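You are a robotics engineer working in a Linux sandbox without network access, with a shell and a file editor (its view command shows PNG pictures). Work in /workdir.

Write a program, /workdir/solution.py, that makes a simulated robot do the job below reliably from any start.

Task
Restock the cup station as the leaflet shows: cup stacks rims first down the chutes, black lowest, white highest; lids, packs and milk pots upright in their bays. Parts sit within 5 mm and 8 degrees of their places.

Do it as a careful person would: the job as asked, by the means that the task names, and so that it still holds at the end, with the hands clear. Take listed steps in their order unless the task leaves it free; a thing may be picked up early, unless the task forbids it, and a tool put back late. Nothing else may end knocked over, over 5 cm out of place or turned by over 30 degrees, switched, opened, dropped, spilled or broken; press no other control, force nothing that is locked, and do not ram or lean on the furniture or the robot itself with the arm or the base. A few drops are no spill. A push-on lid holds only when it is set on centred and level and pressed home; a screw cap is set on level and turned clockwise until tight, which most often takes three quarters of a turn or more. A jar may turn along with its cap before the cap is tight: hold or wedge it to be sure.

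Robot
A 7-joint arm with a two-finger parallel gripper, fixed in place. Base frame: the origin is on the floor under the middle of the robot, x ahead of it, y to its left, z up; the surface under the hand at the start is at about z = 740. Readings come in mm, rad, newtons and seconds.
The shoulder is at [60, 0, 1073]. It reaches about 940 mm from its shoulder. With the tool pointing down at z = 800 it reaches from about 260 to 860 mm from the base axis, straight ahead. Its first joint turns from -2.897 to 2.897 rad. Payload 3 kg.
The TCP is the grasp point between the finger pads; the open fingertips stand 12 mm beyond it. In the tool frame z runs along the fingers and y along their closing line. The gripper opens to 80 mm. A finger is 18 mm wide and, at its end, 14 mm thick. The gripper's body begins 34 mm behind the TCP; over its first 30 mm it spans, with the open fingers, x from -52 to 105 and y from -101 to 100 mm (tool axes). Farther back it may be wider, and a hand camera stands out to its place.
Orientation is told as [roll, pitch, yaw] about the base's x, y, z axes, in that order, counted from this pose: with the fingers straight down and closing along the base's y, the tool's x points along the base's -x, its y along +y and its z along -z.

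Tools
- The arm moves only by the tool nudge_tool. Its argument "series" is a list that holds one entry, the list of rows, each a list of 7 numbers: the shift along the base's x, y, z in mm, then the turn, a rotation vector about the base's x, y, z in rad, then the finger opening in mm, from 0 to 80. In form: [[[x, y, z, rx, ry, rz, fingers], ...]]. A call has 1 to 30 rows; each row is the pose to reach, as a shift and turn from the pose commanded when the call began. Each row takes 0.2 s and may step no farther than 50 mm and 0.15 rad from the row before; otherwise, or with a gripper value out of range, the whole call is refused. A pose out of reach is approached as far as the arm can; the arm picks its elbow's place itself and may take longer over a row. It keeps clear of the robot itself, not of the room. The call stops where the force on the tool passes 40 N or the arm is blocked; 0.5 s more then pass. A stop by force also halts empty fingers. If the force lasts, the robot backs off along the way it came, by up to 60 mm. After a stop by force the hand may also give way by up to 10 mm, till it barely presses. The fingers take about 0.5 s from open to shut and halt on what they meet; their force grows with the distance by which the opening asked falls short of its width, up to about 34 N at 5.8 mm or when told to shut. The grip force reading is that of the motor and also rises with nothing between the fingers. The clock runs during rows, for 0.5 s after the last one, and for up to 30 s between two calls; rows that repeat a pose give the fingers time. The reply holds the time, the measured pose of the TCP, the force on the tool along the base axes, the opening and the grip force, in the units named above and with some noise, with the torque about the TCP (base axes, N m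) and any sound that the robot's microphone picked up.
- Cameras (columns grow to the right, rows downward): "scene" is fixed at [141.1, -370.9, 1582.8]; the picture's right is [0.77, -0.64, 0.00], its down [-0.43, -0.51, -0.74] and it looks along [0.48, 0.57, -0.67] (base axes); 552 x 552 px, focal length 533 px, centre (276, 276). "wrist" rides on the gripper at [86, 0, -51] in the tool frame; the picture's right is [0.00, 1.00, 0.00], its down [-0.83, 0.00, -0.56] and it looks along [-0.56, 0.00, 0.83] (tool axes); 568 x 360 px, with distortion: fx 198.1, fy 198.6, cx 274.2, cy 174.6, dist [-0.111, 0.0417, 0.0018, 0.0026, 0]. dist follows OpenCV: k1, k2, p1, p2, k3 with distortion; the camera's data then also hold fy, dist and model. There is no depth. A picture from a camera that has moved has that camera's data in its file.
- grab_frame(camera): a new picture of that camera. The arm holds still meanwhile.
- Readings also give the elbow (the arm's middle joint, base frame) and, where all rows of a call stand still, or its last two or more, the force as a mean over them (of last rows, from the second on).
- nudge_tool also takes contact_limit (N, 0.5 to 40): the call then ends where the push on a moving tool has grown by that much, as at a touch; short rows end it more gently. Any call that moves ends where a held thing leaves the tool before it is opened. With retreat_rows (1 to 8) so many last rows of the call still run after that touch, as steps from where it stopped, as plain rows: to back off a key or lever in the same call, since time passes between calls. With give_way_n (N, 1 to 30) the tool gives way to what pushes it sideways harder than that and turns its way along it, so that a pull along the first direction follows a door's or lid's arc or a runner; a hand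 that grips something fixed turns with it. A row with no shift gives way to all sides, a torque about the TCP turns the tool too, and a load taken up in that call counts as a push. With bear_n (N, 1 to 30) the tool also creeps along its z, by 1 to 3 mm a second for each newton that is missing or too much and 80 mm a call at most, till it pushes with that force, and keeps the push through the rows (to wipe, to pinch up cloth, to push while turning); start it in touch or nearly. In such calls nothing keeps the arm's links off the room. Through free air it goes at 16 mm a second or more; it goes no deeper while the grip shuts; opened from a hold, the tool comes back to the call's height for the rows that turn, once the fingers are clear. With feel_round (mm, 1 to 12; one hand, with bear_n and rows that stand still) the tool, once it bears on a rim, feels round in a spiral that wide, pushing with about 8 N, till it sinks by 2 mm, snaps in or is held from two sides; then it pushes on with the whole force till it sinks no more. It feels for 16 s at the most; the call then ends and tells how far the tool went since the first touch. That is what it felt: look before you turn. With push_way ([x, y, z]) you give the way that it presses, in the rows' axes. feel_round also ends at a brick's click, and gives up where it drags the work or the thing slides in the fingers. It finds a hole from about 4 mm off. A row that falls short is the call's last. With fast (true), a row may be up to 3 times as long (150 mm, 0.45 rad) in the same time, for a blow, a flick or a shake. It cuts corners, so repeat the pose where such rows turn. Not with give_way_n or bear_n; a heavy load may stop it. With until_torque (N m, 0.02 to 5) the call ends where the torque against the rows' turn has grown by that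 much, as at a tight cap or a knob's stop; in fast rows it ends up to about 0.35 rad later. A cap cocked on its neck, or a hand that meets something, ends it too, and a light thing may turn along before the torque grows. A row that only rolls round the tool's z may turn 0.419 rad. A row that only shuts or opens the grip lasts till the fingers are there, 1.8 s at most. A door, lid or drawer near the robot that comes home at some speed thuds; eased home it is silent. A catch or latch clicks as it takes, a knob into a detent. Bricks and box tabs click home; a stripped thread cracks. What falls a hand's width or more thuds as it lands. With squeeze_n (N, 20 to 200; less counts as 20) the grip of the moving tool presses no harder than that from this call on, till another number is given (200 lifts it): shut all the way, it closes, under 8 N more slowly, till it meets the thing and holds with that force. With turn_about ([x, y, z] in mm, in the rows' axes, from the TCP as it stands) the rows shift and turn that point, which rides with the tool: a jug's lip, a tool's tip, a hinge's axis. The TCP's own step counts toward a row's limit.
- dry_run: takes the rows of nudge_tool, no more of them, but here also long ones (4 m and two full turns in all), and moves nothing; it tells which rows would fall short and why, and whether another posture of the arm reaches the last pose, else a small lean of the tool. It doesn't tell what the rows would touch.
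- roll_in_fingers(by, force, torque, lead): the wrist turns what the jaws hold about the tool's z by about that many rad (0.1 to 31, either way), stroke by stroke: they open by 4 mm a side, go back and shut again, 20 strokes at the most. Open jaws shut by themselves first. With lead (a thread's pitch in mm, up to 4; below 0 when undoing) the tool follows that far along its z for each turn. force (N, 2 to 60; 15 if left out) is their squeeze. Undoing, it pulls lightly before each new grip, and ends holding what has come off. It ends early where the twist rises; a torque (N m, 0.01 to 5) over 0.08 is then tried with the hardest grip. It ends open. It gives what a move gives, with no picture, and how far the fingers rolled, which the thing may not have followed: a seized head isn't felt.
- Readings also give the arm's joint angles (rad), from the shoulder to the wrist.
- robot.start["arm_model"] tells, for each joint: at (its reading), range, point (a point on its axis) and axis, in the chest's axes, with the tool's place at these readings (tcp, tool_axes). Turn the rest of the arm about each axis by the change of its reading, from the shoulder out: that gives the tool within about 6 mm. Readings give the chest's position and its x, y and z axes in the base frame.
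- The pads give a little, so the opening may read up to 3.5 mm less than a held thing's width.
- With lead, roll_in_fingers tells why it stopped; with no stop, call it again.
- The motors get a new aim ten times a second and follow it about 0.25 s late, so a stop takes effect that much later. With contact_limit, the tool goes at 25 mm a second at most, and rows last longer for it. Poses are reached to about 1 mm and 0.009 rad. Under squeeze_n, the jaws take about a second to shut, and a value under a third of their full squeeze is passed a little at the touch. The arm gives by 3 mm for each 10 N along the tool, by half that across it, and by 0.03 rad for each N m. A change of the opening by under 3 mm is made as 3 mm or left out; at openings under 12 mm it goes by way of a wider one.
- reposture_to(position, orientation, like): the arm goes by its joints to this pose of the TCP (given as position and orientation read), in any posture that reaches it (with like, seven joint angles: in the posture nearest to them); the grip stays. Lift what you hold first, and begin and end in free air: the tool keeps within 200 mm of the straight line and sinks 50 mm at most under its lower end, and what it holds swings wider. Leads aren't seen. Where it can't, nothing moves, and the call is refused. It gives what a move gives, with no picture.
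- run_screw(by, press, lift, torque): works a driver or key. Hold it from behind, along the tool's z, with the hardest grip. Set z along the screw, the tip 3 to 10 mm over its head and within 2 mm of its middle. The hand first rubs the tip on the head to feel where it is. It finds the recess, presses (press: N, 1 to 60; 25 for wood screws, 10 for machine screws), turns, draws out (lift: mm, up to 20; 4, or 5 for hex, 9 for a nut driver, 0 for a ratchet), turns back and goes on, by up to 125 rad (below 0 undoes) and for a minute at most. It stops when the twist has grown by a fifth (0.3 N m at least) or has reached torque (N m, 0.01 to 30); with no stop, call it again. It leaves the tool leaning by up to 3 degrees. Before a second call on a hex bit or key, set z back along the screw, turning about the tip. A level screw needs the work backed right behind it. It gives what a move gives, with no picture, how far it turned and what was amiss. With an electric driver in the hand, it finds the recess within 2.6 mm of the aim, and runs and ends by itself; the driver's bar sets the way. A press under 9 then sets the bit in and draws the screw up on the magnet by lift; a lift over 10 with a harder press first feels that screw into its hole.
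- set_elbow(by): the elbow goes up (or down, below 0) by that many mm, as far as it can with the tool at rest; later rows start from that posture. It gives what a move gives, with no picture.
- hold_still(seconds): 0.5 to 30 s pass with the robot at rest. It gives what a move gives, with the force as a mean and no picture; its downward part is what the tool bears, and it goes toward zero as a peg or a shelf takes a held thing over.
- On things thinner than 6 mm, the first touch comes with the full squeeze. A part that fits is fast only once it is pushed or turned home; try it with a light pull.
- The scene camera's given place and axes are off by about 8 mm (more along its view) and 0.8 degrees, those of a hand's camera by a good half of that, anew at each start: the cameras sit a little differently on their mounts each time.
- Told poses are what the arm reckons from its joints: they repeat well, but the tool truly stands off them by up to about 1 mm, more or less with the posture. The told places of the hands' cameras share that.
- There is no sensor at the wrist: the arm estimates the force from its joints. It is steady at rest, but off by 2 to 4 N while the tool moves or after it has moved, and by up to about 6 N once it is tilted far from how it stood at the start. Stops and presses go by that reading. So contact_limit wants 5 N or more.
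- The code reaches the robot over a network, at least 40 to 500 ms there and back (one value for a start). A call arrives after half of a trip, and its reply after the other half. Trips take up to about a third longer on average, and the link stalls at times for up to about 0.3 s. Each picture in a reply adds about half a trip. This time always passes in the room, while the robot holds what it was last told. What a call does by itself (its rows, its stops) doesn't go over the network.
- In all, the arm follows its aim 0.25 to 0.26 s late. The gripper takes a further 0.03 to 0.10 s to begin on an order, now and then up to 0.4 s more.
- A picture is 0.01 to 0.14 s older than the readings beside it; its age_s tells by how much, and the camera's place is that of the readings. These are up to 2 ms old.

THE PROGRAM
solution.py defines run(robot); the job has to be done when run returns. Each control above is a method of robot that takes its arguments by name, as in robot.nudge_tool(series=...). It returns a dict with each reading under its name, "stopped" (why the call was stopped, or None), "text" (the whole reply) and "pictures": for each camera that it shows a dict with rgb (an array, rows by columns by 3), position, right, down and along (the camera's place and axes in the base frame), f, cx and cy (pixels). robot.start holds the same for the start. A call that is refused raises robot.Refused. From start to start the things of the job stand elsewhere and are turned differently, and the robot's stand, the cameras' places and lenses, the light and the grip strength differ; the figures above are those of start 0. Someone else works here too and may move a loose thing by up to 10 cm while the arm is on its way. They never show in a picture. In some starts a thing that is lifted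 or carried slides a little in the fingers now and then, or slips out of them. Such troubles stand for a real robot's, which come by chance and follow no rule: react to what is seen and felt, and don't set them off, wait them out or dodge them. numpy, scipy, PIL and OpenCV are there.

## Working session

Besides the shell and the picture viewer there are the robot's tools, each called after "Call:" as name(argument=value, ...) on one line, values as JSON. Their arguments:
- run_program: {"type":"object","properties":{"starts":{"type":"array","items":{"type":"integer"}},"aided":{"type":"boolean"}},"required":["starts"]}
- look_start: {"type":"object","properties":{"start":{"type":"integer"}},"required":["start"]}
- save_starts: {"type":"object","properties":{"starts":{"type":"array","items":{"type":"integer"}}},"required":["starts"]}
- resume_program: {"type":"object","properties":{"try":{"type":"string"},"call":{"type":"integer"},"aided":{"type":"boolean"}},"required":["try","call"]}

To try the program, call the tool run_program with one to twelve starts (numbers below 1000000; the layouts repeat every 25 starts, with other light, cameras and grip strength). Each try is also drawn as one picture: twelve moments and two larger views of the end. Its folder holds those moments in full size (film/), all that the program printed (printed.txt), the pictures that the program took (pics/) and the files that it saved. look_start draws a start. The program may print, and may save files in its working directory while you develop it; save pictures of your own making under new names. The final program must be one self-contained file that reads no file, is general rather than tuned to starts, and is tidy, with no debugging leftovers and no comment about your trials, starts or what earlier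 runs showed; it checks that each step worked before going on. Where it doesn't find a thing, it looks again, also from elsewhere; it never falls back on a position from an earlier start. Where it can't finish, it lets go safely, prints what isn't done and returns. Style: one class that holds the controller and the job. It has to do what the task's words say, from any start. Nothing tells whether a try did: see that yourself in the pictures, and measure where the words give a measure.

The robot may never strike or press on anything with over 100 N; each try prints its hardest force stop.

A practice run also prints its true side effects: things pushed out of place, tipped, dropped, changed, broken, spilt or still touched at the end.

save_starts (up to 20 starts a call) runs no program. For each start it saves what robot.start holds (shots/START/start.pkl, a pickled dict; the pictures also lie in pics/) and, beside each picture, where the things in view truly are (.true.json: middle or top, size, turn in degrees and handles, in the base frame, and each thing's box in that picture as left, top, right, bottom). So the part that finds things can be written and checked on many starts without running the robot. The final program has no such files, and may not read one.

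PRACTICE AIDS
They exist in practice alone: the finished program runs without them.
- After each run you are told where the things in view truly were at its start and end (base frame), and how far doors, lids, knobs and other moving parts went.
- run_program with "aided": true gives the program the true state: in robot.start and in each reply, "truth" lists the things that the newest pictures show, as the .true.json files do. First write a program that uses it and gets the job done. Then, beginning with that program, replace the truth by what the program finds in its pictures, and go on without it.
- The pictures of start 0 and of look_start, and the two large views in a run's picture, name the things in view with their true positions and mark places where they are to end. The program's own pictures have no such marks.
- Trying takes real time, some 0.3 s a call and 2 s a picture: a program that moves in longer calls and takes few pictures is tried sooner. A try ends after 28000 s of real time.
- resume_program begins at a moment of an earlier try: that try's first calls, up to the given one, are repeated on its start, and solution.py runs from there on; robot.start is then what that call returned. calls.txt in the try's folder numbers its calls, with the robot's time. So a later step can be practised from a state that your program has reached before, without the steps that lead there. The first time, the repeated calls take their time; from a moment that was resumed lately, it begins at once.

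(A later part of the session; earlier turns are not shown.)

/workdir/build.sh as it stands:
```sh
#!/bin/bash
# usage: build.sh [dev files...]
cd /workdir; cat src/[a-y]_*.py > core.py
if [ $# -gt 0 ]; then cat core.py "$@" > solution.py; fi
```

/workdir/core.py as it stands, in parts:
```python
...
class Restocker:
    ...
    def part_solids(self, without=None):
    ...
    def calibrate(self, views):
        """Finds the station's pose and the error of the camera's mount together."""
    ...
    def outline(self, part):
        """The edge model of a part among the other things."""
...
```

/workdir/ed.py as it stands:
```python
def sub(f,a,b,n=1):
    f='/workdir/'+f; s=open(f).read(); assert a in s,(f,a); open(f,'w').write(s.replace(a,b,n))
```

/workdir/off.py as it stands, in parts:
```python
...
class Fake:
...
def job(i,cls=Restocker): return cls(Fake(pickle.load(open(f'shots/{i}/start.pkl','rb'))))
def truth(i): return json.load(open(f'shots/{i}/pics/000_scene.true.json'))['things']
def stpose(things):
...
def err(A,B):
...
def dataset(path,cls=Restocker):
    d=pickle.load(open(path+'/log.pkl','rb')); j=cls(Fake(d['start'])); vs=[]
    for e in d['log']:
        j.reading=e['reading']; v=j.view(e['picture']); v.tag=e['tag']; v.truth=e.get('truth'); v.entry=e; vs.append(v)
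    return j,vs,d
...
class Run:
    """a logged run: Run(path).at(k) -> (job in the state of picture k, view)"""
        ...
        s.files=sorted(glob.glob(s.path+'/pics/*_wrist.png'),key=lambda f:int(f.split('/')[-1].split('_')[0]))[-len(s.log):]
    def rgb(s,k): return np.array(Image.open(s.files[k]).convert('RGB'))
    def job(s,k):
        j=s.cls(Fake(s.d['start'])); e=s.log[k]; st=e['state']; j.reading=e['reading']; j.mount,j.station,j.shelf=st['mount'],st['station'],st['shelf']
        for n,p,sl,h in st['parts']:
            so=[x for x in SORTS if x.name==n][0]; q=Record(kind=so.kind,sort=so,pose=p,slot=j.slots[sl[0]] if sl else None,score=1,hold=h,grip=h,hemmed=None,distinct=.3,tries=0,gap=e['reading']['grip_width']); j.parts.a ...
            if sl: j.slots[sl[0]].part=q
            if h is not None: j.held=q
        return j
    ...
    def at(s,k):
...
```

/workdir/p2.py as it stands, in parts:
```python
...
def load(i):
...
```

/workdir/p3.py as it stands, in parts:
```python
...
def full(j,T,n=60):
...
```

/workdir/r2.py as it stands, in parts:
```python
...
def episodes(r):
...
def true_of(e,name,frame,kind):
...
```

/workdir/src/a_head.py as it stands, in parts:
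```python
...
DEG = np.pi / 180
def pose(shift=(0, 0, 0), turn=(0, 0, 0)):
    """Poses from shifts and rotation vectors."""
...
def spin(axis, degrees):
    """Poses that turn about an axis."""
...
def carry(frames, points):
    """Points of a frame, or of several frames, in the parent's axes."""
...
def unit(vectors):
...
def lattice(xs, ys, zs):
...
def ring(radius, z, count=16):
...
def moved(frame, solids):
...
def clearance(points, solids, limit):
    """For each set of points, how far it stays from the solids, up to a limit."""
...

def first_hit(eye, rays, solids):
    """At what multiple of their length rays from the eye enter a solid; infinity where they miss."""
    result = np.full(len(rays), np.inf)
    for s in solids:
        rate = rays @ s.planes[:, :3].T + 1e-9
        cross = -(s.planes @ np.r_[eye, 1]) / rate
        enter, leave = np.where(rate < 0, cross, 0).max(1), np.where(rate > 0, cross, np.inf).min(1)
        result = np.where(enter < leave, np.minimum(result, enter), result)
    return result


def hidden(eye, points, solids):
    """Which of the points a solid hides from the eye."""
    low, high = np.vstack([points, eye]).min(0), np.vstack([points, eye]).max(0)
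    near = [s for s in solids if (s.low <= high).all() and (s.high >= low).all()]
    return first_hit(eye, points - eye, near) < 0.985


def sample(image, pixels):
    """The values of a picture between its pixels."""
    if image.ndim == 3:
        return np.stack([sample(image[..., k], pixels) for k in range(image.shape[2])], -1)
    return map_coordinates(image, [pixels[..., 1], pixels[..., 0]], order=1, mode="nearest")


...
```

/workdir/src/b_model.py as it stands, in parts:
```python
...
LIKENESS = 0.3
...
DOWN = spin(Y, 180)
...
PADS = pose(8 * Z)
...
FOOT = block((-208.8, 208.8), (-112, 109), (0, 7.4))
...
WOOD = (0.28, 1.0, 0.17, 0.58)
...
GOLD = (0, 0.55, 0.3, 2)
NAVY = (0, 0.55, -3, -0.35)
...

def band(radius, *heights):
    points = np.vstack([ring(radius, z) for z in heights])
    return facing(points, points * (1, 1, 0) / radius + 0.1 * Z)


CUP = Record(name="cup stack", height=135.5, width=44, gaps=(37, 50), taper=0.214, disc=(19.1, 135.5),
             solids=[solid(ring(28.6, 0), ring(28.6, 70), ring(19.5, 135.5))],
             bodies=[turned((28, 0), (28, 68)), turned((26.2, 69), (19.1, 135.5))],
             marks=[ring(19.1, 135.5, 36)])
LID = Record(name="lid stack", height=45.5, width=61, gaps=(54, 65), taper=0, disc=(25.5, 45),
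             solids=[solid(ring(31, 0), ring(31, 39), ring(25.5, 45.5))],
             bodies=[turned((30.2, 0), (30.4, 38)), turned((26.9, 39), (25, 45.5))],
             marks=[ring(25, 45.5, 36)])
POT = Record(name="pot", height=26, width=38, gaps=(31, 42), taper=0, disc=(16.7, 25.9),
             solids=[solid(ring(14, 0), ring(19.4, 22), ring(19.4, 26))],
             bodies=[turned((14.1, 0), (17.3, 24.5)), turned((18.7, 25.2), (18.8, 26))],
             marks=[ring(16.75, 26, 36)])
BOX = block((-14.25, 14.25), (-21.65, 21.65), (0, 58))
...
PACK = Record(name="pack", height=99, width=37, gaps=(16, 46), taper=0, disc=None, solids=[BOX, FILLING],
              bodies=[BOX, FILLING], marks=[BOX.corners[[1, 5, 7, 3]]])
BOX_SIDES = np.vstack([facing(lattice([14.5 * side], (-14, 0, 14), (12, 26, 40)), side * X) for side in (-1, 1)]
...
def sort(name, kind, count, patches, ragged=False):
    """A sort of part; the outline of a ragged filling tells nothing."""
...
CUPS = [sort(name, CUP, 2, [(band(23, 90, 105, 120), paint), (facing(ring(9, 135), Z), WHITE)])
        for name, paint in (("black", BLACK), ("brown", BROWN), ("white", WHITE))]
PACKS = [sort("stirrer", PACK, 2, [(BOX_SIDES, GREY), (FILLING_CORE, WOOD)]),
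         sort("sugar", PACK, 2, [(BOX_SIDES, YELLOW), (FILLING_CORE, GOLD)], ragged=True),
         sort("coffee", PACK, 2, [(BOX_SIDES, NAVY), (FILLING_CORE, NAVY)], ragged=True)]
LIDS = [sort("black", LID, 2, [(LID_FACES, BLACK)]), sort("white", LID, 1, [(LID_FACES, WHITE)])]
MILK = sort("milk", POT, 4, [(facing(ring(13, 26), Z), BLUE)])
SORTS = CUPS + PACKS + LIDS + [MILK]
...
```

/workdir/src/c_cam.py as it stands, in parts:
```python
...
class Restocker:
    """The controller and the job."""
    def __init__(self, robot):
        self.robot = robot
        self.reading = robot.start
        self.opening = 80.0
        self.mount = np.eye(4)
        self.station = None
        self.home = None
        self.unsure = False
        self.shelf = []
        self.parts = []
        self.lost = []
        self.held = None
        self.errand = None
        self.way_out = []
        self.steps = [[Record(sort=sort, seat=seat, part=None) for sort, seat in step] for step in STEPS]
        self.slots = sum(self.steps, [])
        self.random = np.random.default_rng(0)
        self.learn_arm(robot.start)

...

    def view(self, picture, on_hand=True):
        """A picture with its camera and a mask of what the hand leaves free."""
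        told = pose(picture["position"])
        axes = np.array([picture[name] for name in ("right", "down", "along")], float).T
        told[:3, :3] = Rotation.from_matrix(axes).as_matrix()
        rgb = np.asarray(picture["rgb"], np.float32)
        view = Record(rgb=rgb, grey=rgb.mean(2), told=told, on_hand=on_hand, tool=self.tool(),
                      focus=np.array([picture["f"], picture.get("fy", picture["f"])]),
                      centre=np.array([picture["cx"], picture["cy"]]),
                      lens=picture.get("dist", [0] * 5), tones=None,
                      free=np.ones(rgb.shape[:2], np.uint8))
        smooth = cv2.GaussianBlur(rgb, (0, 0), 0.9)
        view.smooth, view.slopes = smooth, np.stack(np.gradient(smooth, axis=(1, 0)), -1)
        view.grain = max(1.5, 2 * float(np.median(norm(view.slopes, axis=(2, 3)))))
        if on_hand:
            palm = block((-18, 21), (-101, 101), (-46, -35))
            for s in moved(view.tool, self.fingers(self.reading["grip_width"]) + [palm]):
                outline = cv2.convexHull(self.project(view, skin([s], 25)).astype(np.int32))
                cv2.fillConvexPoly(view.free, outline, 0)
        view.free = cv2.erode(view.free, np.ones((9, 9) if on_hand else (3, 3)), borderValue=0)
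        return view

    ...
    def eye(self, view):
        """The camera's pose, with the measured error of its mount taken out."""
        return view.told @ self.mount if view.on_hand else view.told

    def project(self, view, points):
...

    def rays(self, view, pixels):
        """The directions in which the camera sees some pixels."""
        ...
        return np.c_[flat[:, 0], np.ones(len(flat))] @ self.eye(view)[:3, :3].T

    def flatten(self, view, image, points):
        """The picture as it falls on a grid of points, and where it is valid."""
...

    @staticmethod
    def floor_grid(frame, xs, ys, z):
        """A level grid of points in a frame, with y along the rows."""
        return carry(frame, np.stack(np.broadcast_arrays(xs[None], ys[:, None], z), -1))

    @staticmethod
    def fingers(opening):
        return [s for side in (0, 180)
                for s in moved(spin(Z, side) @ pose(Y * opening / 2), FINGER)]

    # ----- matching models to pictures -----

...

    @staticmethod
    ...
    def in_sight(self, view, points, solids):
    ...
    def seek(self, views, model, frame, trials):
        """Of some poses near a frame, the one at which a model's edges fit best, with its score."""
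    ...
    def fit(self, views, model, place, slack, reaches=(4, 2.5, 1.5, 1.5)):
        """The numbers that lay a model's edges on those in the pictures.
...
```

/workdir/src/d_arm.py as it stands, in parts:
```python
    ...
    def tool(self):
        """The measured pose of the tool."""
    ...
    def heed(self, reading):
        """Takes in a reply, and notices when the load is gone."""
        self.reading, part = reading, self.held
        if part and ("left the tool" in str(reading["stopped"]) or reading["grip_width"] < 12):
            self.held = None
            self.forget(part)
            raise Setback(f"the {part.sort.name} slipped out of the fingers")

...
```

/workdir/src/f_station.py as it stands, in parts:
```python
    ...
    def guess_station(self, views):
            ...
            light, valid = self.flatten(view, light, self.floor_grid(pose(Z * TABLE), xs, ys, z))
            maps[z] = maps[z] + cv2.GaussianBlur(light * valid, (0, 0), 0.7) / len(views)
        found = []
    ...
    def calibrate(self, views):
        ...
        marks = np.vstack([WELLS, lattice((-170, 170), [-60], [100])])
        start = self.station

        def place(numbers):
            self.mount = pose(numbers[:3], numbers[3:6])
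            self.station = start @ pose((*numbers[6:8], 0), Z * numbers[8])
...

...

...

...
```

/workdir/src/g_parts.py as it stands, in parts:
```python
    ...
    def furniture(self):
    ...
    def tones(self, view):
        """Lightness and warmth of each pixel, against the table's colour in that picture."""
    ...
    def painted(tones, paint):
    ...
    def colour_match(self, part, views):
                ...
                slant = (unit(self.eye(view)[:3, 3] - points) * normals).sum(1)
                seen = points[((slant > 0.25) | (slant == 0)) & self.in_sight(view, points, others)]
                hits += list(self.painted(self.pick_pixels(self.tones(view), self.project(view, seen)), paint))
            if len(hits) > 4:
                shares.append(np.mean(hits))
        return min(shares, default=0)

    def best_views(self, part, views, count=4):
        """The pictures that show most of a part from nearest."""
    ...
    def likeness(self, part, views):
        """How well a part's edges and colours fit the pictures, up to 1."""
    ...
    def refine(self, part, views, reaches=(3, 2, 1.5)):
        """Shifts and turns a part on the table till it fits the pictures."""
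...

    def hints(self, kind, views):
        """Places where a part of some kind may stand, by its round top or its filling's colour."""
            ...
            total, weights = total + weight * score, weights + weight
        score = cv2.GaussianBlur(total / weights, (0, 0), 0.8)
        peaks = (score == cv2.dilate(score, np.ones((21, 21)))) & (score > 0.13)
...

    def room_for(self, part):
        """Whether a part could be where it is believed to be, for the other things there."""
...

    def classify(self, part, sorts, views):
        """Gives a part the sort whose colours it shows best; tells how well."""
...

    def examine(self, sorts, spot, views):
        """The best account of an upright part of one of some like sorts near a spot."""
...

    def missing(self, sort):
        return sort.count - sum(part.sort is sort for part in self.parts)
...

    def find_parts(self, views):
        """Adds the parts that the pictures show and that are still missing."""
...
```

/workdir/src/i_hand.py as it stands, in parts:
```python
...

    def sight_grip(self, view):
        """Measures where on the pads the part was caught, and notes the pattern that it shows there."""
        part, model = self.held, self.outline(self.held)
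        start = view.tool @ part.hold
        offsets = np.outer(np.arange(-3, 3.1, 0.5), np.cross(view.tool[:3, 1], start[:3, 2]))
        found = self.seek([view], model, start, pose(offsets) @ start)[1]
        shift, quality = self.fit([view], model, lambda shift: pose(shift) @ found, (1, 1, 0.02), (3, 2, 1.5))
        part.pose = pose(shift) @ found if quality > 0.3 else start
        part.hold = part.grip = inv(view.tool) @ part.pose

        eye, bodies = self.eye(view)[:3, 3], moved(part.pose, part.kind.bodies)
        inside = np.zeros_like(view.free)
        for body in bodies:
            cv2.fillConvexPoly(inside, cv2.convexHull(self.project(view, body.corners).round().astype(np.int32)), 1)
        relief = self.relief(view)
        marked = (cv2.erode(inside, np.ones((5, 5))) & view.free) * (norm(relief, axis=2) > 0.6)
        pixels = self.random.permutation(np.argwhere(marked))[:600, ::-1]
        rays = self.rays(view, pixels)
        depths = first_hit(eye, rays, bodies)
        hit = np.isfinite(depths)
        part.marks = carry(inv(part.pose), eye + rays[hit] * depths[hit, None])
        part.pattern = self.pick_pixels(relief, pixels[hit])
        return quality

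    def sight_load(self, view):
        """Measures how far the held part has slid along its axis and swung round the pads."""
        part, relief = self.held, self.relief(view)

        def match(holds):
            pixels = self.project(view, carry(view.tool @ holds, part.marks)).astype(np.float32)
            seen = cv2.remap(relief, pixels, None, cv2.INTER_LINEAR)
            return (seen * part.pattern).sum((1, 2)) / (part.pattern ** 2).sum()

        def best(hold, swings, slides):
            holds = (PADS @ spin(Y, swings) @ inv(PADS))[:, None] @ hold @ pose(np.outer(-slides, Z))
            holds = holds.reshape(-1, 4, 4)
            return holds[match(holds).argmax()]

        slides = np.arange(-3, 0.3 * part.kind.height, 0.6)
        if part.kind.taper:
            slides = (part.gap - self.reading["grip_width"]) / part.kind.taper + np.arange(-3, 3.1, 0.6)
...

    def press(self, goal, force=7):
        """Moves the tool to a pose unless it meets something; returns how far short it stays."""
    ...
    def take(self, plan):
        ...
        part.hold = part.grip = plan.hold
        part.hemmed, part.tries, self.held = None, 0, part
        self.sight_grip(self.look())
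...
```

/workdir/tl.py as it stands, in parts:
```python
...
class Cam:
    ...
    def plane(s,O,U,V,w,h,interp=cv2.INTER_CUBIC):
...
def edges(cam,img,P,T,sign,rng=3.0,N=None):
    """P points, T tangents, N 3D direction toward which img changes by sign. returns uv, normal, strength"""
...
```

```bash
cd /workdir; cat > e1.py <<'E'
from ed import sub
sub('src/c_cam.py','''        self.mount = np.eye(4)
''','''        self.mount = inv(self.tool()) @ self.told(robot.start["pictures"]["wrist"])
''')
sub('src/c_cam.py','''    def view(self, picture, on_hand=True):
        """A picture with its camera and a mask of what the hand leaves free."""
        told = pose(picture["position"])
        axes = np.array([picture[name] for name in ("right", "down", "along")], float).T
        told[:3, :3] = Rotation.from_matrix(axes).as_matrix()
        rgb = np.asarray(picture["rgb"], np.float32)
        view = Record(rgb=rgb, grey=rgb.mean(2), told=told, on_hand=on_hand, tool=self.tool(),
''','''    @staticmethod
    def told(picture):
        """The pose that a picture gives for its camera."""
        axes = np.array([picture[name] for name in ("right", "down", "along")], float).T
        return pose(picture["position"], Rotation.from_matrix(axes).as_rotvec())

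    def view(self, picture, on_hand=True):
        """A picture with its camera and a mask of what the hand leaves free."""
        rgb = np.asarray(picture["rgb"], np.float32)
        view = Record(rgb=rgb, grey=rgb.mean(2), told=self.told(picture), on_hand=on_hand, tool=self.tool(),
''')
sub('src/c_cam.py','''        """The camera's pose, with the measured error of its mount taken out."""
        return view.told @ self.mount if view.on_hand else view.told
''','''        """The camera's pose; that of the hand's camera follows from its measured mount."""
        return view.tool @ self.mount if view.on_hand else view.told
''')
s=open('src/c_cam.py').read(); a=s.index('    def rays('); b=s.index('    def flatten('); open('src/c_cam.py','w').write(s[:a]+s[b:])
sub('src/f_station.py','''        start = self.station

        def place(numbers):
            self.mount = pose(numbers[:3], numbers[3:6])''','''        start, mount = self.station, self.mount

        def place(numbers):
            self.mount = mount @ pose(numbers[:3], numbers[3:6])''')
sub('src/a_head.py','''def first_hit(eye, rays, solids):
    """At what multiple of their length rays from the eye enter a solid; infinity where they miss."""
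    result = np.full(len(rays), np.inf)
    for s in solids:
        rate = rays @ s.planes[:, :3].T + 1e-9
        cross = -(s.planes @ np.r_[eye, 1]) / rate
        enter, leave = np.where(rate < 0, cross, 0).max(1), np.where(rate > 0, cross, np.inf).min(1)
        result = np.where(enter < leave, np.minimum(result, enter), result)
    return result


def hidden(eye, points, solids):
    """Which of the points a solid hides from the eye."""
    low, high = np.vstack([points, eye]).min(0), np.vstack([points, eye]).max(0)
    near = [s for s in solids if (s.low <= high).all() and (s.high >= low).all()]
    return first_hit(eye, points - eye, near) < 0.985
''','''def hidden(eye, points, solids):
    """Which of the points a solid hides from the eye."""
    low, high = np.vstack([points, eye]).min(0), np.vstack([points, eye]).max(0)
    result = np.zeros(len(points), bool)
    for s in solids:
        if (s.low <= high).all() and (s.high >= low).all():
            rate = (points - eye) @ s.planes[:, :3].T + 1e-9
            cross = -(s.planes @ np.r_[eye, 1]) / rate
            enter, leave = np.where(rate < 0, cross, 0).max(1), np.where(rate > 0, cross, np.inf).min(1)
            result |= enter < np.minimum(leave, 0.985)
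    return result
''')
s=open('src/i_hand.py').read(); a=s.index('    @staticmethod\n    def relief'); b=s.index('    def press(')
s=s[:a]+'''    def sight_grip(self, view):
        """Measures where on the pads the part was caught."""
        part, model = self.held, self.outline(self.held)
        start = view.tool @ part.hold
        offsets = np.outer(np.arange(-3, 3.1, 0.5), np.cross(view.tool[:3, 1], start[:3, 2]))
        found = self.seek([view], model, start, pose(offsets) @ start)[1]
        shift, quality = self.fit([view], model, lambda shift: pose(shift) @ found, (1, 1, 0.02), (3, 2, 1.5))
        part.pose = pose(shift) @ found if quality > 0.3 else start
        part.hold = part.grip = inv(view.tool) @ part.pose
        return quality

    def sight_load(self, view):
        """Measures how far the held part has slid along its axis and swung round the pads."""
        part, model, pads = self.held, self.outline(self.held), view.tool @ PADS
        kept = view.tool @ part.grip
        if len(model(view, kept)) < 20:
            return 0

        def fitted(start, slack, reaches):
            def place(numbers):
                return pads @ pose(Y * numbers[0], Y * numbers[1]) @ inv(pads) @ start @ pose(Z * numbers[2])

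            numbers, quality = self.fit([view], model, place, slack, reaches)
            return quality, place(numbers)

        quality, part.pose = fitted(kept, (0.3, 0.012, 0.25), (2, 1.5))
        slides = np.arange(-6, 0.3 * part.kind.height, 1.5)
        if part.kind.taper:
            slides = (part.gap - self.reading["grip_width"]) / part.kind.taper + np.arange(-4.5, 5, 1.5)
        least, sunk = quality + 0.12, kept @ pose(np.outer(-slides, Z))
        swings = np.arange(-24, 25).reshape(7, 7)
        for turns in swings if part.jolted else swings[3:4]:
            trials = ((pads @ spin(Y, turns) @ inv(pads))[:, None] @ sunk).reshape(-1, 4, 4)
            score, frame = fitted(self.seek([view], model, kept, trials)[1], (0.3, 0.02, 1), (3, 2, 1.5))
            if score > max(least, quality):
                quality, part.pose = score, frame
                part.grip, part.gap = inv(view.tool) @ frame, self.reading["grip_width"]
        part.hold, part.jolted = inv(view.tool) @ part.pose, False
        return quality

'''+s[b:]
open('src/i_hand.py','w').write(s)
sub('src/d_arm.py','''        self.reading, part = reading, self.held
''','''        self.reading, part = reading, self.held
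        if part and reading["stopped"]:
            part.jolted = True
''')
sub('src/i_hand.py','part.hemmed, part.tries, self.held = None, 0, part','part.hemmed, part.tries, part.jolted, self.held = None, 0, False, part')
sub('src/b_model.py','marks=[ring(19.1, 135.5, 36)])','marks=[ring(19.1, 135.5, 36), ring(17.9, 135.5, 36)])')
sub('off.py',"        for n,p,sl,h in st['parts']:","        if np.abs(st['mount'][:3,3]).max()<30: j.mount=s.rigid()@st['mount']\n        for n,p,sl,h in st['parts']:")
sub('off.py',"    def rgb(s,k):","""    def rigid(s):
        if not hasattr(s,'_r'):
            R=[]
            for e in s.log:
                rd=e['reading']; T=pose(rd['position'],Rotation.from_euler('xyz',rd['orientation']).as_rotvec())@DOWN; R.append((inv(T)@Restocker.told(e['picture']))[:3,:3])
            s._r=pose((86.2,0,-50.47),Rotation.from_matrix(np.array(R)).mean().as_rotvec())
        return s._r
    def rgb(s,k):""")
sub('off.py',"j=s.cls(Fake(s.d['start']));","j=s.cls(Fake(dict(s.d['start'],pictures=dict(wrist=s.log[0]['picture']))));")
sub('off.py',"tries=0,","tries=0,jolted=False,")
E
python3 e1.py; ./build.sh; cat > r5.py <<'E'
from r2 import *
# replay in-hand estimator
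for n in sys.argv[1:]:
    r=Run(n); allr=[]; Q=[]
    for (name,_,_,hold),ks in episodes(r):
        j=r.job(ks[0]); p=j.held; rows=[]; st=None
        for i,k in enumerate(ks):
            if 'look_at' in r.log[k]['tag'] or 'slide' in r.log[k]['tag']: continue
            j,v=r.at(k); p=j.held
            if st: p.hold,p.grip,p.gap=st
            p.pose=v.tool@p.hold; p.jolted=bool(r.log[k]['reading']['stopped']) or (i>3)
            q=j.sight_load(v) if st else j.sight_grip(v)
            if st: Q.append((p.sort.name,q))
            else: first=p.hold
            st=(p.hold,p.grip,p.gap)
            F=v.tool@p.hold; t=true_of(r.log[k],name,F,p.kind); e=err(PADS,p.hold@inv(first)@PADS)
            if t:
                x=np.cross(v.tool[:3,1],F[:3,2]); d=np.array(t['centre'])-carry(F,[Z*p.kind.height/2])[0]
                rows.append((k,q,d@x,d@F[:3,2],t['tilt']-np.degrees(np.arccos(np.clip(F[2,2],-1,1))),e[4]))
            elif p.kind is POT and (abs(e[4])>2 or norm(e[:3])>3): print('   pot',k,round(q,2),e)
        if rows:
            rows=np.array(rows); allr+=[(p.kind.name,*x) for x in rows]
            if np.abs(rows[:,2:5]).max()>2.8: print(n[4:],name,np.degrees(np.arccos(np.clip(-hold[2,2],-1,1))).round(),' | '.join('%d q%.2f x%.1f z%.1f dt%.0f sw%.0f'%tuple(x) for x in rows[np.abs(rows[:,2:5]).max(1)>2.8][:3]),f'({len(rows)})')
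    print('  ',' '.join(f"{kd.name[:3]} {np.median(a[:,2:5],0)} {np.percentile(np.abs(a[:,2:5]),90,axis=0)}" for kd in (CUP,PACK,LID) for a in [np.array([x[1:] for x in allr if x[0]==kd.name])] if len(a)))
    print('   minq',{s.name[:8]:round(float(min(q for m,q in Q if m==s.name)),2) for s in SORTS if any(m==s.name for m,q in Q)})
E
./par.sh r5.py 013_start6 013_start7 013_start8 013_start9 012_start2 012_start3 012_start13 012_start15
```

```text
start6 sugar pack 25.0 116 q0.06 x-1.6 z4.0 dt18 sw-0 | 117 q0.05 x-0.5 z3.5 dt19 sw-0 | 118 q0.06 x-1.1 z4.5 dt9 sw0 (6)
   cup [ 0.45 -0.33 -0.2 ] [0.95 0.9  0.76] pac [-0.15  0.26 -0.16] [1.17 3.75 9.03] lid [-0.11  0.18 -0.11] [0.71 0.64 0.72]
   minq {'black cu': 0.53, 'brown cu': 0.5, 'white cu': 0.47, 'stirrer ': 0.69, 'sugar pa': 0.05, 'coffee p': 0.65, 'black li': 0.31, 'white li': 0.42, 'milk pot': 0.34}
start8 sugar pack 56.0 17 q0.37 x-8.2 z-0.8 dt10 sw-0 | 18 q0.00 x-7.4 z-1.0 dt10 sw-0 | 19 q0.83 x-8.3 z-0.6 dt9 sw-1 (4)
   cup [ 0.36 -0.47 -0.31] [0.97 2.19 1.3 ] pac [ 0.17  0.   -0.21] [2.79 0.98 2.87] lid [ 1.25 -0.02 -0.35] [1.96 0.8  0.91]
   minq {'black cu': 0.49, 'brown cu': 0.67, 'white cu': 0.53, 'stirrer ': 0.56, 'sugar pa': 0.0, 'coffee p': 0.64, 'black li': 0.34, 'white li': 0.5, 'milk pot': 0.43}
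   cup [ 0.21 -0.37 -0.15] [1.91 1.28 1.73]
   minq {'black cu': 0.74, 'brown cu': 0.66, 'white cu': 0.28}
start13 brown cup stack 30.0 50 q0.37 x-2.8 z-3.0 dt2 sw0 | 51 q0.52 x-1.1 z-3.8 dt2 sw0 | 52 q0.44 x-0.7 z-3.8 dt1 sw0 (4)
   pot 148 0.59 [ 0.89 -0.19  2.87 -0.    2.14 -0.  ]
   pot 149 0.7 [ 0.89 -0.16  2.84 -0.    2.32 -0.  ]
   pot 150 0.68 [ 0.86 -0.39  2.8  -0.    2.11 -0.  ]
   cup [-0.32 -0.16 -0.01] [1.41 3.14 1.7 ] pac [-0.41 -0.02 -0.12] [1.09 0.61 0.74] lid [-0.24 -0.08 -0.2 ] [1.27 0.65 1.2 ]
   minq {'black cu': 0.59, 'brown cu': 0.18, 'white cu': 0.53, 'stirrer ': 0.66, 'sugar pa': 0.37, 'coffee p': 0.0, 'black li': 0.44, 'white li': 0.55, 'milk pot': 0.41}
start7 brown cup stack 45.0 37 q0.75 x0.5 z-3.4 dt-0 sw2 | 38 q0.81 x-0.5 z-3.0 dt-0 sw2 | 41 q0.77 x0.6 z-3.3 dt-1 sw3 (16)
start7 black cup stack 45.0 91 q0.56 x-18.9 z-2.0 dt3 sw-15 (17)
   cup [-0.27 -0.13 -0.11] [1.36 2.65 1.14] pac [-0.13 -0.04 -0.17] [1.03 1.95 0.72] lid [ 0.2  -0.13 -0.07] [1.15 0.41 0.89]
   minq {'black cu': 0.43, 'brown cu': 0.68, 'white cu': 0.64, 'stirrer ': 0.57, 'sugar pa': 0.81, 'coffee p': 0.78, 'black li': 0.49, 'white li': 0.59, 'milk pot': 0.68}
start9 black cup stack 60.0 54 q0.40 x-3.7 z-4.7 dt-3 sw0 | 55 q0.94 x4.8 z-0.8 dt4 sw8 | 56 q0.83 x4.9 z-0.5 dt4 sw8 (7)
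start9 sugar pack 25.0 114 q0.17 x3.4 z-0.7 dt2 sw-0 | 115 q0.27 x3.0 z-0.9 dt18 sw0 | 116 q0.07 x3.2 z-5.7 dt11 sw-0 (4)
start9 black lid stack 30.0 184 q0.65 x1.2 z0.5 dt3 sw-2 (4)
start9 milk pot 15.0 198 q0.54 x-3.2 z0.4 dt-0 sw-0 (4)
   pot 204 0.9 [-1.98  0.06  2.78  0.   -0.47 -0.  ]
   pot 205 0.8 [-2.01  0.05  2.82  0.   -0.48 -0.  ]
   pot 206 0.8 [-2.01  0.05  2.83  0.   -0.46  0.  ]
   pot 207 0.82 [-2.    0.05  2.81  0.   -0.48 -0.  ]
   pot 208 0.82 [-2.    0.05  2.81  0.   -0.49 -0.  ]
   pot 209 0.83 [-2.01  0.06  2.81  0.   -0.49 -0.  ]
   pot 210 0.82 [-2.    0.05  2.81  0.   -0.49 -0.  ]
   pot 211 0.75 [-6.1  -0.01  7.46 -0.   -4.28 -0.  ]
   pot 212 0.67 [-6.1  -0.02  7.47 -0.   -4.22 -0.  ]
   pot 213 0.79 [-6.1  -0.03  7.44 -0.   -4.34 -0.  ]
   cup [-0.36 -0.03 -0.11] [4.17 1.1  3.38] pac [-0.31  0.06 -0.15] [3.08 0.87 3.35] lid [ 0.83 -0.23 -0.44] [1.62 0.63 2.15]
   minq {'black cu': 0.4, 'brown cu': 0.72, 'white cu': 0.49, 'stirrer ': 0.72, 'sugar pa': 0.07, 'coffee p': 0.45, 'black li': 0.27, 'white li': 0.47, 'milk pot': 0.54}
start3 black cup stack 30.0 46 q0.63 x-5.5 z1.2 dt-1 sw-6 (9)
start3 brown cup stack 45.0 52 q0.27 x8.1 z-0.9 dt13 sw0 | 53 q0.23 x8.4 z0.5 dt14 sw1 | 54 q0.74 x-5.9 z1.9 dt-5 sw-17 (8)
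   cup [-0.53  0.35 -0.13] [7.88 1.32 6.24]
   minq {'black cu': 0.54, 'brown cu': 0.23, 'white cu': 0.52}
start15 black cup stack 30.0 18 q0.54 x-4.3 z1.3 dt-3 sw-2 (4)
   cup [-1.03  0.38 -0.1 ] [1.32 1.42 1.51] pac [-0.41  0.18 -0.09] [0.84 0.61 0.77] lid [0.56 0.02 0.81] [1.09 0.86 1.69]
   minq {'black cu': 0.54, 'brown cu': 0.71, 'white cu': 0.59, 'stirrer ': 0.6, 'sugar pa': 0.8, 'coffee p': 0.48, 'black li': 0.46, 'milk pot': 0.76}
```

```bash
cd /workdir; for d in runs/011* runs/012* runs/013*; do echo $d; grep -h -B3 "left the tool" $d/notes.txt 2>/dev/null | grep -v "load\|stat\|width" | cut -c1-150 | sed 's/stopped in row/row/; s/the held thing left the tool; the commanded pose is//' ; done 2>/dev/null | head -80; head -5 runs/013_start6/calls.txt; tail -3 runs/013_start6/calls.txt
```

```text
runs/011_start1
[115] TAKE coffee pack [487.9   8.    0. ] room 12.0 q [-0.5  0.  -0.   2.1  0.1  1.2 -2.7]
[119]   STOP row 8:   [-0.2, 1.2, 0.9]
runs/011_start2
runs/012_start13
[81] short 0.82
[83] TAKE sugar pack [276.2  34.8   0. ] room 12.0 q [0.2 0.7 0.  1.3 0.5 1.4 1. ]
[85]   STOP row 6:   [-0.8, -0.7, 0.9]
runs/012_start15
[20] short 0.87
[22] TAKE brown cup stack [-282.7 -156.9    0. ] room 12.0 q [ 1.5  0.3 -0.   1.7 -0.2  1.3 -0.8]
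[24]   STOP row 8:   [0.9, 1.5, -1.0]
--
[33] short 0.56
[35] TAKE black cup stack [-485.7   -7.7    0. ] room 12.0 q [ 1.5  0.7  0.   1.4  0.   0.2 -3.2]
[37]   STOP row 4:   [0.8, 1.7, -2.3]
--
[46] short 0.31
[48] TAKE white cup stack [-367.5 -190.3    0. ] room 12.0 q [1.5 0.5 0.  1.4 0.  1.5 0.2]
[50]   STOP row 4:   [0.8, 1.0, -0.2]
--
[123] short 0.96
[125] TAKE milk pot [ -75.1 -221.3    0. ] room 11.93 q [ 1.2 -0.1 -0.   2.6  0.   0.6 -0.4]
[127]   STOP row 3:   [0.2, 1.0, -1.8]
runs/012_start2
runs/012_start22
runs/012_start23
runs/012_start3
runs/013_start6
[64] TAKE stirrer pack [392. 112.   0.] room 12.0 level 74.0 skew/lean/roll [0. 0. 0.] q [ 0.2  0.8 -0.   1.2 -0.   1.2 -2.3]
[67]   STOP row 4:   [2.1, 0.1, -0.8] [393. 111. 131.]
--
[222] TAKE black lid stack [313. -31.   0.] room 12.0 level 35.0 skew/lean/roll [  0. -20.   0.] q [ 0.2  0.3  0.   2.2  0.6  0.5 -1.4]
[225]   STOP row 4:   [1.0, -1.8, 0.0] [316. -33.  93.]
runs/013_start7
[22] TAKE brown cup stack [-286.  -71.    0.] room 12.0 level 110.0 skew/lean/roll [ 0. 15.  0.] q [-0.7  0.5  0.   1.5  0.3  1.2  1.5]
[25]   STOP row 7:   [-0.3, -0.5, 0.2] [-284.  -69.  287.]
--
[180] PUT [11] room 10.2 q [-1.1  0.2 -0.   2.  -0.   1.  -1.1]
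[180]   STOP  now the measured o [-0.8, 0.0, 0.6] [240.  99. 292.]
runs/013_start8
runs/013_start9
[28] TAKE brown cup stack [-288.  -46.    0.] room 12.0 level 110.0 skew/lean/roll [ 0. 30.  0.] q [ 1.   0.4 -0.   1.6 -0.2  1.6 -0.5]
[31]   STOP row 8:   [-0.6, 0.5, -0.7] [-292.  -45.  293.]
--
[58]   STOP row 24: the force on the tool changed by as much as was ask [2.6, 1.5, 11.9] [ 177. -101.  141.]
[58] SETBACK the black cup stack does not go all the way down
[58]   STOP row 3:   [-0.9, -0.1, -1.9] [ 176. -125.  157.]
--
[169] PUT [12] room 10.95 q [-1.5  0.7  1.7  2.7 -1.8  0.4  1.3]
[169]   STOP  now the measured o [0.0, -0.6, -1.5] [406.  65. 245.]
1 5.1 s reposture_to
2 5.4 s grab_frame
3 7.7 s reposture_to
4 8.1 s grab_frame
5 11.4 s reposture_to
980 1580.2 s nudge_tool
981 1582.3 s reposture_to
982 1582.6 s grab_frame
```

```bash
cd /workdir; cat > e2.py <<'E'
from ed import sub
s=open('src/g_parts.py').read(); a=s.index('    def hints('); b=s.index('    def room_for(')
s=s[:a]+'''    def peaks(self, views, z, solids, measure, least):
        """The places on the table over which a measure peaks, taken where pictures fall on a level plane."""
        grid = self.floor_grid(self.station, np.arange(-640, 640, 2.0), np.arange(-330, 420, 2.0), z)
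        coarse, total, weights = grid[2::5, 2::5], 0, 0.4
        for view in views:
            eye = self.eye(view)[:3, 3]
            flat, valid = self.flatten(view, np.dstack([view.smooth, self.filled(view)]), grid)
            free = ~hidden(eye, coarse.reshape(-1, 3), solids).reshape(coarse.shape[:2])
            steep = free * unit(eye - coarse)[..., 2].clip(0) ** 3
            weight = cv2.erode(cv2.resize(steep, valid.shape[::-1]) * valid, np.ones((9, 9)))
            down, across = np.gradient(flat[..., :3], axis=(0, 1))
            slopes = (across + 1j * down) * (weight > 0)[..., None]
            power = (np.abs(slopes) ** 2).sum(2) + (view.grain / 1.5) ** 2
            total = total + weight * measure((slopes ** 2).sum(2) / power, flat[..., 3])
            weights = weights + weight
        score = cv2.GaussianBlur(total / weights, (0, 0), 0.8)
        found = (score == cv2.dilate(score, np.ones((21, 21)))) & (score > least)
        spots = (grid[found] - z * Z)[np.argsort(-score[found])]
        return spots[clearance(spots[:, None] + 3 * Z, moved(self.station, [FOOT]) + self.part_solids(), 10) > 8]

    def filled(self, view):
        """Where a picture shows the colour of a pack's filling."""
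        return np.any([self.painted(self.tones(view), paint) for paint in (WOOD, GOLD, NAVY)], 0)

    def hints(self, kind, views):
        """Places where a part of some kind may stand, by its round top or its filling's colour."""
        radius, z = kind.disc or (0, 75)
        offsets = np.arange(-16, 17) * 2.0
        spokes = offsets + 1j * offsets[:, None]
        kernel = np.exp(-((np.abs(spokes) - radius) / 1.8) ** 2)
        kernel = kernel / kernel.sum() * np.exp(2j * np.angle(spokes))

        def measure(edges, filled):
            if kind.disc:
                return cv2.filter2D(edges.real, -1, kernel.real) + cv2.filter2D(edges.imag, -1, kernel.imag)
            return blur(filled, 5) - 0.5 * blur(filled, 16)

        return self.peaks(views, z, self.furniture(), measure, 0.13)

    def odd_spots(self, views):
        """Places where edges run in all directions although no known thing is there."""
        def measure(edges, _):
            return blur(np.abs(edges), 11) - np.hypot(blur(edges.real, 11), blur(edges.imag, 11))

        return self.peaks(views, 20, self.furniture() + self.part_solids(), measure, 0.03)

'''+s[b:]
a=s.index('    def examine('); b=s.index('    def missing(')
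s=s[:a]+'''    def examine(self, sorts, rest, spot, span, views):
        """The best account of a part of one of some like sorts that rests in some way near a spot."""
        part = Record(kind=sorts[0].kind, sort=sorts[0], pose=pose(spot) @ rest, slot=None, hemmed=None,
                      distinct=0.3, score=0)
        views = self.best_views(part, views)
        if not views or span < 20 and self.classify(part, sorts, views) < 0.15:
            return part
        model, steps = self.outline(part), range(-span, span + 1, 3)
        shifts = pose(lattice(steps, steps, [0]))
        yaws = range(0, 360 if rest[2, 2] ** 2 < 0.9 else 1 if part.kind.disc else 180, 10)
        trials = [self.seek(views, model, frame, shifts @ frame) for frame in pose(spot) @ spin(Z, yaws) @ rest]
        accounts = []
        for _, frame in sorted(trials, key=lambda trial: -trial[0])[:1 + len(trials) // 8]:
            accounts.append(account := copy(part))
            account.pose = frame
            self.classify(account, sorts, views)
            self.refine(account, views)
            account.score = self.likeness(account, views) * self.room_for(account)
        return max(accounts, key=lambda account: account.score)

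'''+s[b:]
a=s.index('    def find_parts(')
s=s[:a]+'''    def wanted(self):
        """The sorts of which parts are missing, in one list for each kind."""
        groups = [[sort for sort in sorts if self.missing(sort)] for sorts in (CUPS, PACKS, LIDS, [MILK])]
        return list(filter(None, groups))

    def adopt(self, accounts, least):
        for part in sorted(accounts, key=lambda part: -part.score):
            if part.score > least and self.missing(part.sort) and self.room_for(part):
                self.parts.append(part)

    def find_parts(self, views):
        """Adds the missing parts that the pictures show: the plainly upright ones, then the others."""
        accounts = [self.examine(sorts, np.eye(4), spot, 0 if sorts[0].kind.disc else 15, views)
                    for sorts in self.wanted()
                    for spot in self.hints(sorts[0].kind, views)[:6 + sum(map(self.missing, sorts))]]
        self.adopt(accounts, 0.5)
        for spot in self.odd_spots(views)[:3 + sum(map(self.missing, SORTS))] if self.wanted() else []:
            accounts += [self.examine(sorts, rest, spot, 24, views)
                         for sorts in self.wanted() for rest in sorts[0].kind.rests]
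            self.adopt(accounts, 0.6)
        self.adopt(accounts, LIKENESS)
'''
s=s.replace('score = cv2.GaussianBlur(total / weights, (0, 0), 0.8)','score = blur(total / weights, 0.8)')
s=s.replace('''                seen = points[((slant > 0.25) | (slant == 0)) & self.in_sight(view, points, others)]
''','''                seen = points[((slant > 0.12) | (slant == 0)) & self.in_sight(view, points, others)]
''').replace('''            if len(hits) > 4:
                shares.append(np.mean(hits))
        return min(shares, default=0)''','''            shares.append(np.mean(hits) if len(hits) > 4 else float(bool(shares)))
        return min(shares)''')
open('src/g_parts.py','w').write(s)
sub('src/a_head.py','def sample(image','''def blur(image, width):
    return cv2.GaussianBlur(image, (0, 0), width)


def sample(image''')
sub('src/c_cam.py','cv2.GaussianBlur(rgb, (0, 0), 0.9)','blur(rgb, 0.9)')
sub('src/f_station.py','cv2.GaussianBlur(light * valid, (0, 0), 0.7)','blur(light * valid, 0.7)')
sub('src/b_model.py','''def band(radius''','''def rests(height, *ways):
    """The poses in which a part comes to rest over the origin: upright, or turned with its middle so high."""
    return [np.eye(4)] + [pose(Z * z, DEG * turn) @ pose(-Z * height / 2) for turn, z in ways]


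def band(radius''')
sub('src/b_model.py','ring(17.9, 135.5, 36)])','ring(17.9, 135.5, 36)], rests=rests(135.5, (90 * Y, 28)))')
sub('src/b_model.py','marks=[ring(25, 45.5, 36)])','marks=[ring(25, 45.5, 36)], rests=rests(45.5, (90 * Y, 30.3), (180 * Y, 22.8)))')
sub('src/b_model.py','marks=[ring(16.75, 26, 36)])','marks=[ring(16.75, 26, 36)], rests=rests(26, (80 * Y, 16.2), (180 * Y, 13)))')
sub('src/b_model.py','marks=[BOX.corners[[1, 5, 7, 3]]])','marks=[BOX.corners[[1, 5, 7, 3]]],\n              rests=rests(99, (90 * Y, 14.25), (90 * X, 21.65)))')
E
python3 e2.py; ./build.sh; cat o12.py; cat r4.py; cat p2.py | head -30; grep -n "SETBACK\|FOUND" runs/013_start7/notes.txt | sed -n '1,40p' | cut -c1-140
```

```text
from off import *
cal=pickle.load(open('cal.pkl','rb')); ims=[]; allp={}
class D(Restocker):
    def examine(s,*a):
        p=super().examine(*a); s.cands.append(p); return p
for i in map(int,sys.argv[1:]):
    j,vs,d=dataset(f'runs/009_start{i}',D); j.mount,j.station=cal[i]; t=time.time(); j.cands=[]
    sc=j.find_shelf([vs[k] for k in (1,7,11,13,14)]); t1=time.time(); sh=carry(inv(j.station),j.shelf[0].corners[[1,5]])
    j.find_parts(vs); T=true_parts(truth(i)); E=[]
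    for q in T:
        c=[p for p in j.parts if p.kind is q.kind and norm(p.pose[:2,3]-q.pose[:2,3])<8 and p.sort.name.split()[0]==q.sort]
        if not c: print('  MISS',q.sort,q.kind.name,carry(inv(j.station),[q.pose[:3,3]]),[(p.sort.name,round(p.score,2),norm(p.pose[:2,3]-q.pose[:2,3]).round()) for p in j.cands if norm(p.pose[:2,3]-q.pose[:2,3])<25]); continue
        e=err(q.pose,c[0].pose); E.append((norm(e[:2]),abs((e[5]+90)%180-90) if q.kind is PACK else 0))
    rej=[p for p in j.cands if not any(p is q for q in j.parts)]
    print(i,'shelf',round(sc,2),sh[:,:2].ravel().round(),len(j.parts),'min',{k.name[:3]:(round(float(min([p.score for p in j.parts if p.kind is k],default=0)),2),round(float(max([p.score for p in rej if p.kind is k],default=0)),2)) for k in (CUP,PACK,LID,POT)},'err',np.max(E,0),np.mean(E,0)[0].round(2),round(t1-t,1),round(time.time()-t1,1))
    pickle.dump(([(SORTS.index(p.sort) if 0 else p.sort.name,p.pose) for p in j.parts],j.shelf),open(f'v/parts{i}.pkl','wb'))
from off import *
def dbg(n,ks,kind):
    r=Run(n); j=r.job(ks[0]); vs=[r.view(j,k) for k in ks]
    sorts=[s for s in SORTS if s.kind is kind]
    hs=j.hints(kind,vs); solids=moved(j.station,[FOOT])+j.part_solids()
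    print(n,ks,[s.name for s in SORTS if j.missing(s)])
    for h in hs[:16]:
        c=clearance(h[None,None]+3*Z,solids,10)[0]
        if c>8:
            p=j.examine(sorts,h,vs); bv=j.best_views(p,vs)
            print('  ',carry(inv(j.station),[h])[0],p.sort.name,round(p.score,2),'col',round(j.colour_match(p,bv),2),[round(j.colour_match(p,[v]),2) for v in bv],j.room_for(p))
        else: print('   x',carry(inv(j.station),[h])[0])
dbg('013_start7',[25,26,27],CUP); dbg('013_start9',[31,32,33],CUP)
from off import *
cal=pickle.load(open('cal.pkl','rb'))
def load(i):
    j=job(i); j.mount,j.station=cal[i]; ps,j.shelf=pickle.load(open(f'v/parts{i}.pkl','rb'))
    ps=[e for e in ps if 'pot' in e[0]]+[(q.sort+' '+q.kind.name,q.pose) for q in true_parts(truth(i)) if q.kind is not POT]
    for n,p in ps:
        so=[s for s in SORTS if s.name==n][0]; j.parts.append(Record(kind=so.kind,sort=so,pose=p,slot=None,score=1,hemmed=None,distinct=.3))
    j.home=j.station
    return j
def fill(j,n):
    for sl in j.slots[:n]:
        c=[p for p in j.parts if p.sort is sl.sort and not p.slot]
        if c: p=c[0]; p.slot=sl; sl.part=p; p.pose=j.station@sl.seat
if __name__=='__main__':
  for i in range(1,13):
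    j=load(i); print(i,'shoulder in station',carry(inv(j.station),[j.shoulder])[0].round())
  print(j.arm.low,j.arm.high)
  for i,n in ((1,3),(1,13),(1,18),(9,3),(9,18),(2,13)):
    j=load(i); fill(j,n); sl=j.slots[n]; p=[p for p in j.parts if p.sort is sl.sort and not p.slot][0]; H=HANDLING[p.kind.name]
    seat=j.station@sl.seat; frames=np.concatenate([seat@r@spin(Z,H.turns) for _,r in H.releases]); hand=j.hand_points(p.kind.width+8); S=j.obstacles(p)
    for lean in H.leans:
        T=frames@j.grasp(p.kind,lean); room=clearance(carry(T,hand),S,12); k=np.flatnonzero(room>2)
        if not len(k): print(i,n,lean,'no room',room.max()); continue
        o=[]
        for w in (0*Z,seat[:3,2]*(H.depth+12),seat[:3,2]*(H.depth+12)+Z*100):
            q,ok=j.inverse(pose(w)@T[k]); o.append((int(ok.sum()),int((ok&(j.strain(q)<1)).sum()),int((ok&(j.arm_room(q,S)>2)).sum())))
        print(i,n,lean,len(k),room.max().round(1),o,bool(j.plan_release(p,sl,inv(j.grasp(p.kind,lean)))))
1:[15] FOUND 18 0.52
15:[25] SETBACK the brown cup stack slipped out of the fingers
16:[28] FOUND 17 []
27:[34] SETBACK the brown cup stack does not go all the way down
34:[36] SETBACK the brown cup stack does not go all the way down
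41:[38] SETBACK the brown cup stack does not go all the way down
48:[40] SETBACK the brown cup stack does not go all the way down
55:[42] SETBACK the brown cup stack does not go all the way down
62:[44] SETBACK the brown cup stack does not go all the way down
69:[48] SETBACK the brown cup stack is not seen where it was
70:[51] FOUND 17 [('coffee pack', [273.0, 178.0, 0.0], np.float64(0.83), np.float64(1.0))]
71:[59] FOUND 19 [('brown cup stack', [-283.0, -73.0, 0.0], np.float64(0.68), np.float64(1.0)), ('brown cup stack', [472.0, 83.0, 0.0], np.f
72:[59] SETBACK a brown cup stack was missing
97:[78] SETBACK the black cup stack has slid in the fingers
104:[80] SETBACK the black cup stack does not go all the way down
111:[82] SETBACK the black cup stack does not go all the way down
118:[84] SETBACK the black cup stack does not go all the way down
125:[86] SETBACK the black cup stack does not go all the way down
132:[88] SETBACK the black cup stack does not go all the way down
139:[90] SETBACK the black cup stack does not go all the way down
146:[94] SETBACK the black cup stack is not seen where it was
147:[97] FOUND 19 [('black cup stack', [493.0, 75.0, 0.0], np.float64(0.75), np.float64(1.0))]
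154:[102] SETBACK the black cup stack has slid in the fingers
161:[104] SETBACK the black cup stack does not go all the way down
168:[106] SETBACK the black cup stack does not go all the way down
175:[108] SETBACK the black cup stack does not go all the way down
182:[110] SETBACK the black cup stack does not go all the way down
213:[133] SETBACK the black cup stack is not seen where it was
214:[136] FOUND 19 [('black cup stack', [497.0, 77.0, 0.0], np.float64(0.65), np.float64(1.0))]
247:[159] SETBACK the coffee pack does not go all the way down
277:[180] SETBACK the sugar pack slipped out of the fingers
278:[183] FOUND 18 []
279:[191] FOUND 18 []
280:[191] SETBACK a sugar pack was missing
281:[199] FOUND 18 []
282:[199] SETBACK a sugar pack was missing
283:[207] FOUND 18 []
284:[207] SETBACK a sugar pack was missing
285:[215] FOUND 18 []
286:[215] SETBACK a sugar pack was missing
```

```bash
cd /workdir; cat > e3.py <<'E'
from ed import sub
sub('src/g_parts.py','''    def adopt(self, accounts, least):
        for part in sorted(accounts, key=lambda part: -part.score):
            if part.score > least and self.missing(part.sort) and self.room_for(part):
                self.parts.append(part)
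''','''    def adopt(self, accounts, least):
        """Takes the accounts over some score for true, the best first, as far as they do not clash."""
        accounts.sort(key=lambda part: part.score)
        while accounts and accounts[-1].score > least:
            part = accounts.pop()
            if self.missing(part.sort) and self.room_for(part):
                self.parts.append(part)
''')
sub('off.py',"j=cls(Fake(d['start'])); vs=[]","j=cls(Fake(dict(d['start'],pictures=dict(wrist=d['log'][0]['picture'])))); vs=[]")
E
python3 e3.py; ./build.sh; cat > s2.py <<'E'
from off import *
cal=pickle.load(open('cal.pkl','rb')); out={}
for i in range(1,25):
    j,vs,d=dataset(f'runs/009_start{i}'); m,j.station=cal[i]
    rig=pose((86.2,0,-50.47),Rotation.from_matrix(np.array([(inv(v.tool)@v.told)[:3,:3] for v in vs])).mean().as_rotvec()); j.mount=rig@m
    q=j.calibrate(vs[:11]); out[i]=(j.mount,j.station); print(i,len(vs),round(q,2),err(rig@m,j.mount),err(stpose(truth(i)),j.station)[[0,1,5]],err(stpose(truth(i)),cal[i][1])[[0,1,5]])
pickle.dump(out,open('cal2.pkl','wb'))
E
python3 s2.py 2>&1 | tail -26; sed -i "s/cal.pkl/cal2.pkl/" o12.py p2.py
```

```text
1 15 0.8 [-0.16 -0.12  0.34  0.05  0.05 -0.08] [0.14 0.68 0.1 ] [ 0.63  1.21 -0.01]
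2 15 0.81 [-0.54 -0.96 -0.11 -0.08  0.13 -0.02] [0.13 0.08 0.13] [-0.69  1.32  0.05]
3 15 0.81 [-0.01 -0.01  0.17  0.04  0.01  0.02] [-0.12  0.56 -0.32] [-0.05  0.25 -0.28]
4 15 0.79 [ 0.38  1.06  0.91  0.16 -0.11 -0.02] [-1.16  0.63  0.32] [-0.79  0.56  0.3 ]
5 15 0.81 [ 0.06 -0.22  0.35 -0.04 -0.06 -0.07] [-1.29  1.22  0.28] [-1.03  1.28  0.23]
6 15 0.83 [-0.02 -0.37  0.05  0.   -0.04  0.06] [ 0.74  0.21 -0.08] [ 0.01 -0.25 -0.02]
7 15 0.83 [ 0.39 -0.03  0.52  0.06 -0.07 -0.03] [-0.17  0.46  0.07] [ 0.6  -0.02  0.06]
8 15 0.85 [ 0.24  0.33  1.12  0.06 -0.02 -0.05] [ 0.21  0.17 -0.04] [-0.01 -1.05 -0.05]
9 15 0.82 [ 0.57  0.06  0.39  0.03 -0.09  0.  ] [-0.19  0.58 -0.01] [ 0.01 -0.17 -0.01]
10 15 0.66 [ 0.29  1.52  0.08  0.3  -0.08  0.01] [ 1.47  0.65 -0.11] [ 1.85  0.59 -0.15]
11 15 0.83 [ 0.85 -0.88 -0.06 -0.07 -0.06  0.04] [0.06 0.74 0.15] [0.41 1.76 0.2 ]
12 15 0.8 [-0.51 -0.07  0.32 -0.05  0.05  0.11] [ 0.7   0.46 -0.11] [ 0.6   0.84 -0.04]
13 15 0.83 [-0.22 -0.17 -0.11  0.01  0.03  0.07] [ 0.42  0.26 -0.54] [ 0.15  1.08 -0.5 ]
14 15 0.81 [ 0.54 -0.35  0.54 -0.05 -0.08  0.  ] [-0.25  1.32  0.  ] [-0.37  1.95  0.03]
15 15 0.86 [-0.1   0.21  0.61  0.03 -0.07  0.04] [0.03 0.89 0.3 ] [-1.25  0.14  0.36]
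16 15 0.83 [ 0.29  0.21  0.33  0.07 -0.04  0.03] [-0.11  0.34 -0.22] [ 0.5   0.14 -0.16]
17 15 0.83 [ 0.37  0.25  0.14  0.06 -0.01 -0.02] [ 0.13  0.4  -0.36] [ 0.22  1.08 -0.35]
18 15 0.81 [ 0.29 -0.97  0.39 -0.15 -0.1   0.19] [0.06 1.01 0.15] [-0.76  1.66  0.39]
19 15 0.84 [-0.24 -0.27  0.27  0.04 -0.01  0.01] [ 0.57  0.56 -0.35] [-0.95  1.41 -0.31]
20 15 0.79 [-1.08 -0.01  0.03  0.06  0.06  0.22] [-0.38 -0.07 -0.35] [-1.01 -0.63 -0.08]
21 15 0.81 [ 0.5   0.25  0.9   0.03 -0.04 -0.04] [-0.76  1.01 -0.13] [-0.03  0.78 -0.13]
22 15 0.83 [ 0.11  0.15  0.25  0.08 -0.1  -0.01] [-0.65  1.07  0.06] [-1.06  0.27  0.09]
23 15 0.86 [ 0.34  0.06  0.46  0.02 -0.08  0.02] [-0.43  0.7  -0.37] [-1.15  0.89 -0.34]
24 15 0.84 [-0.69 -0.14  0.38 -0.02  0.08  0.1 ] [-1.09  1.58  0.21] [-0.87  0.79  0.23]
```

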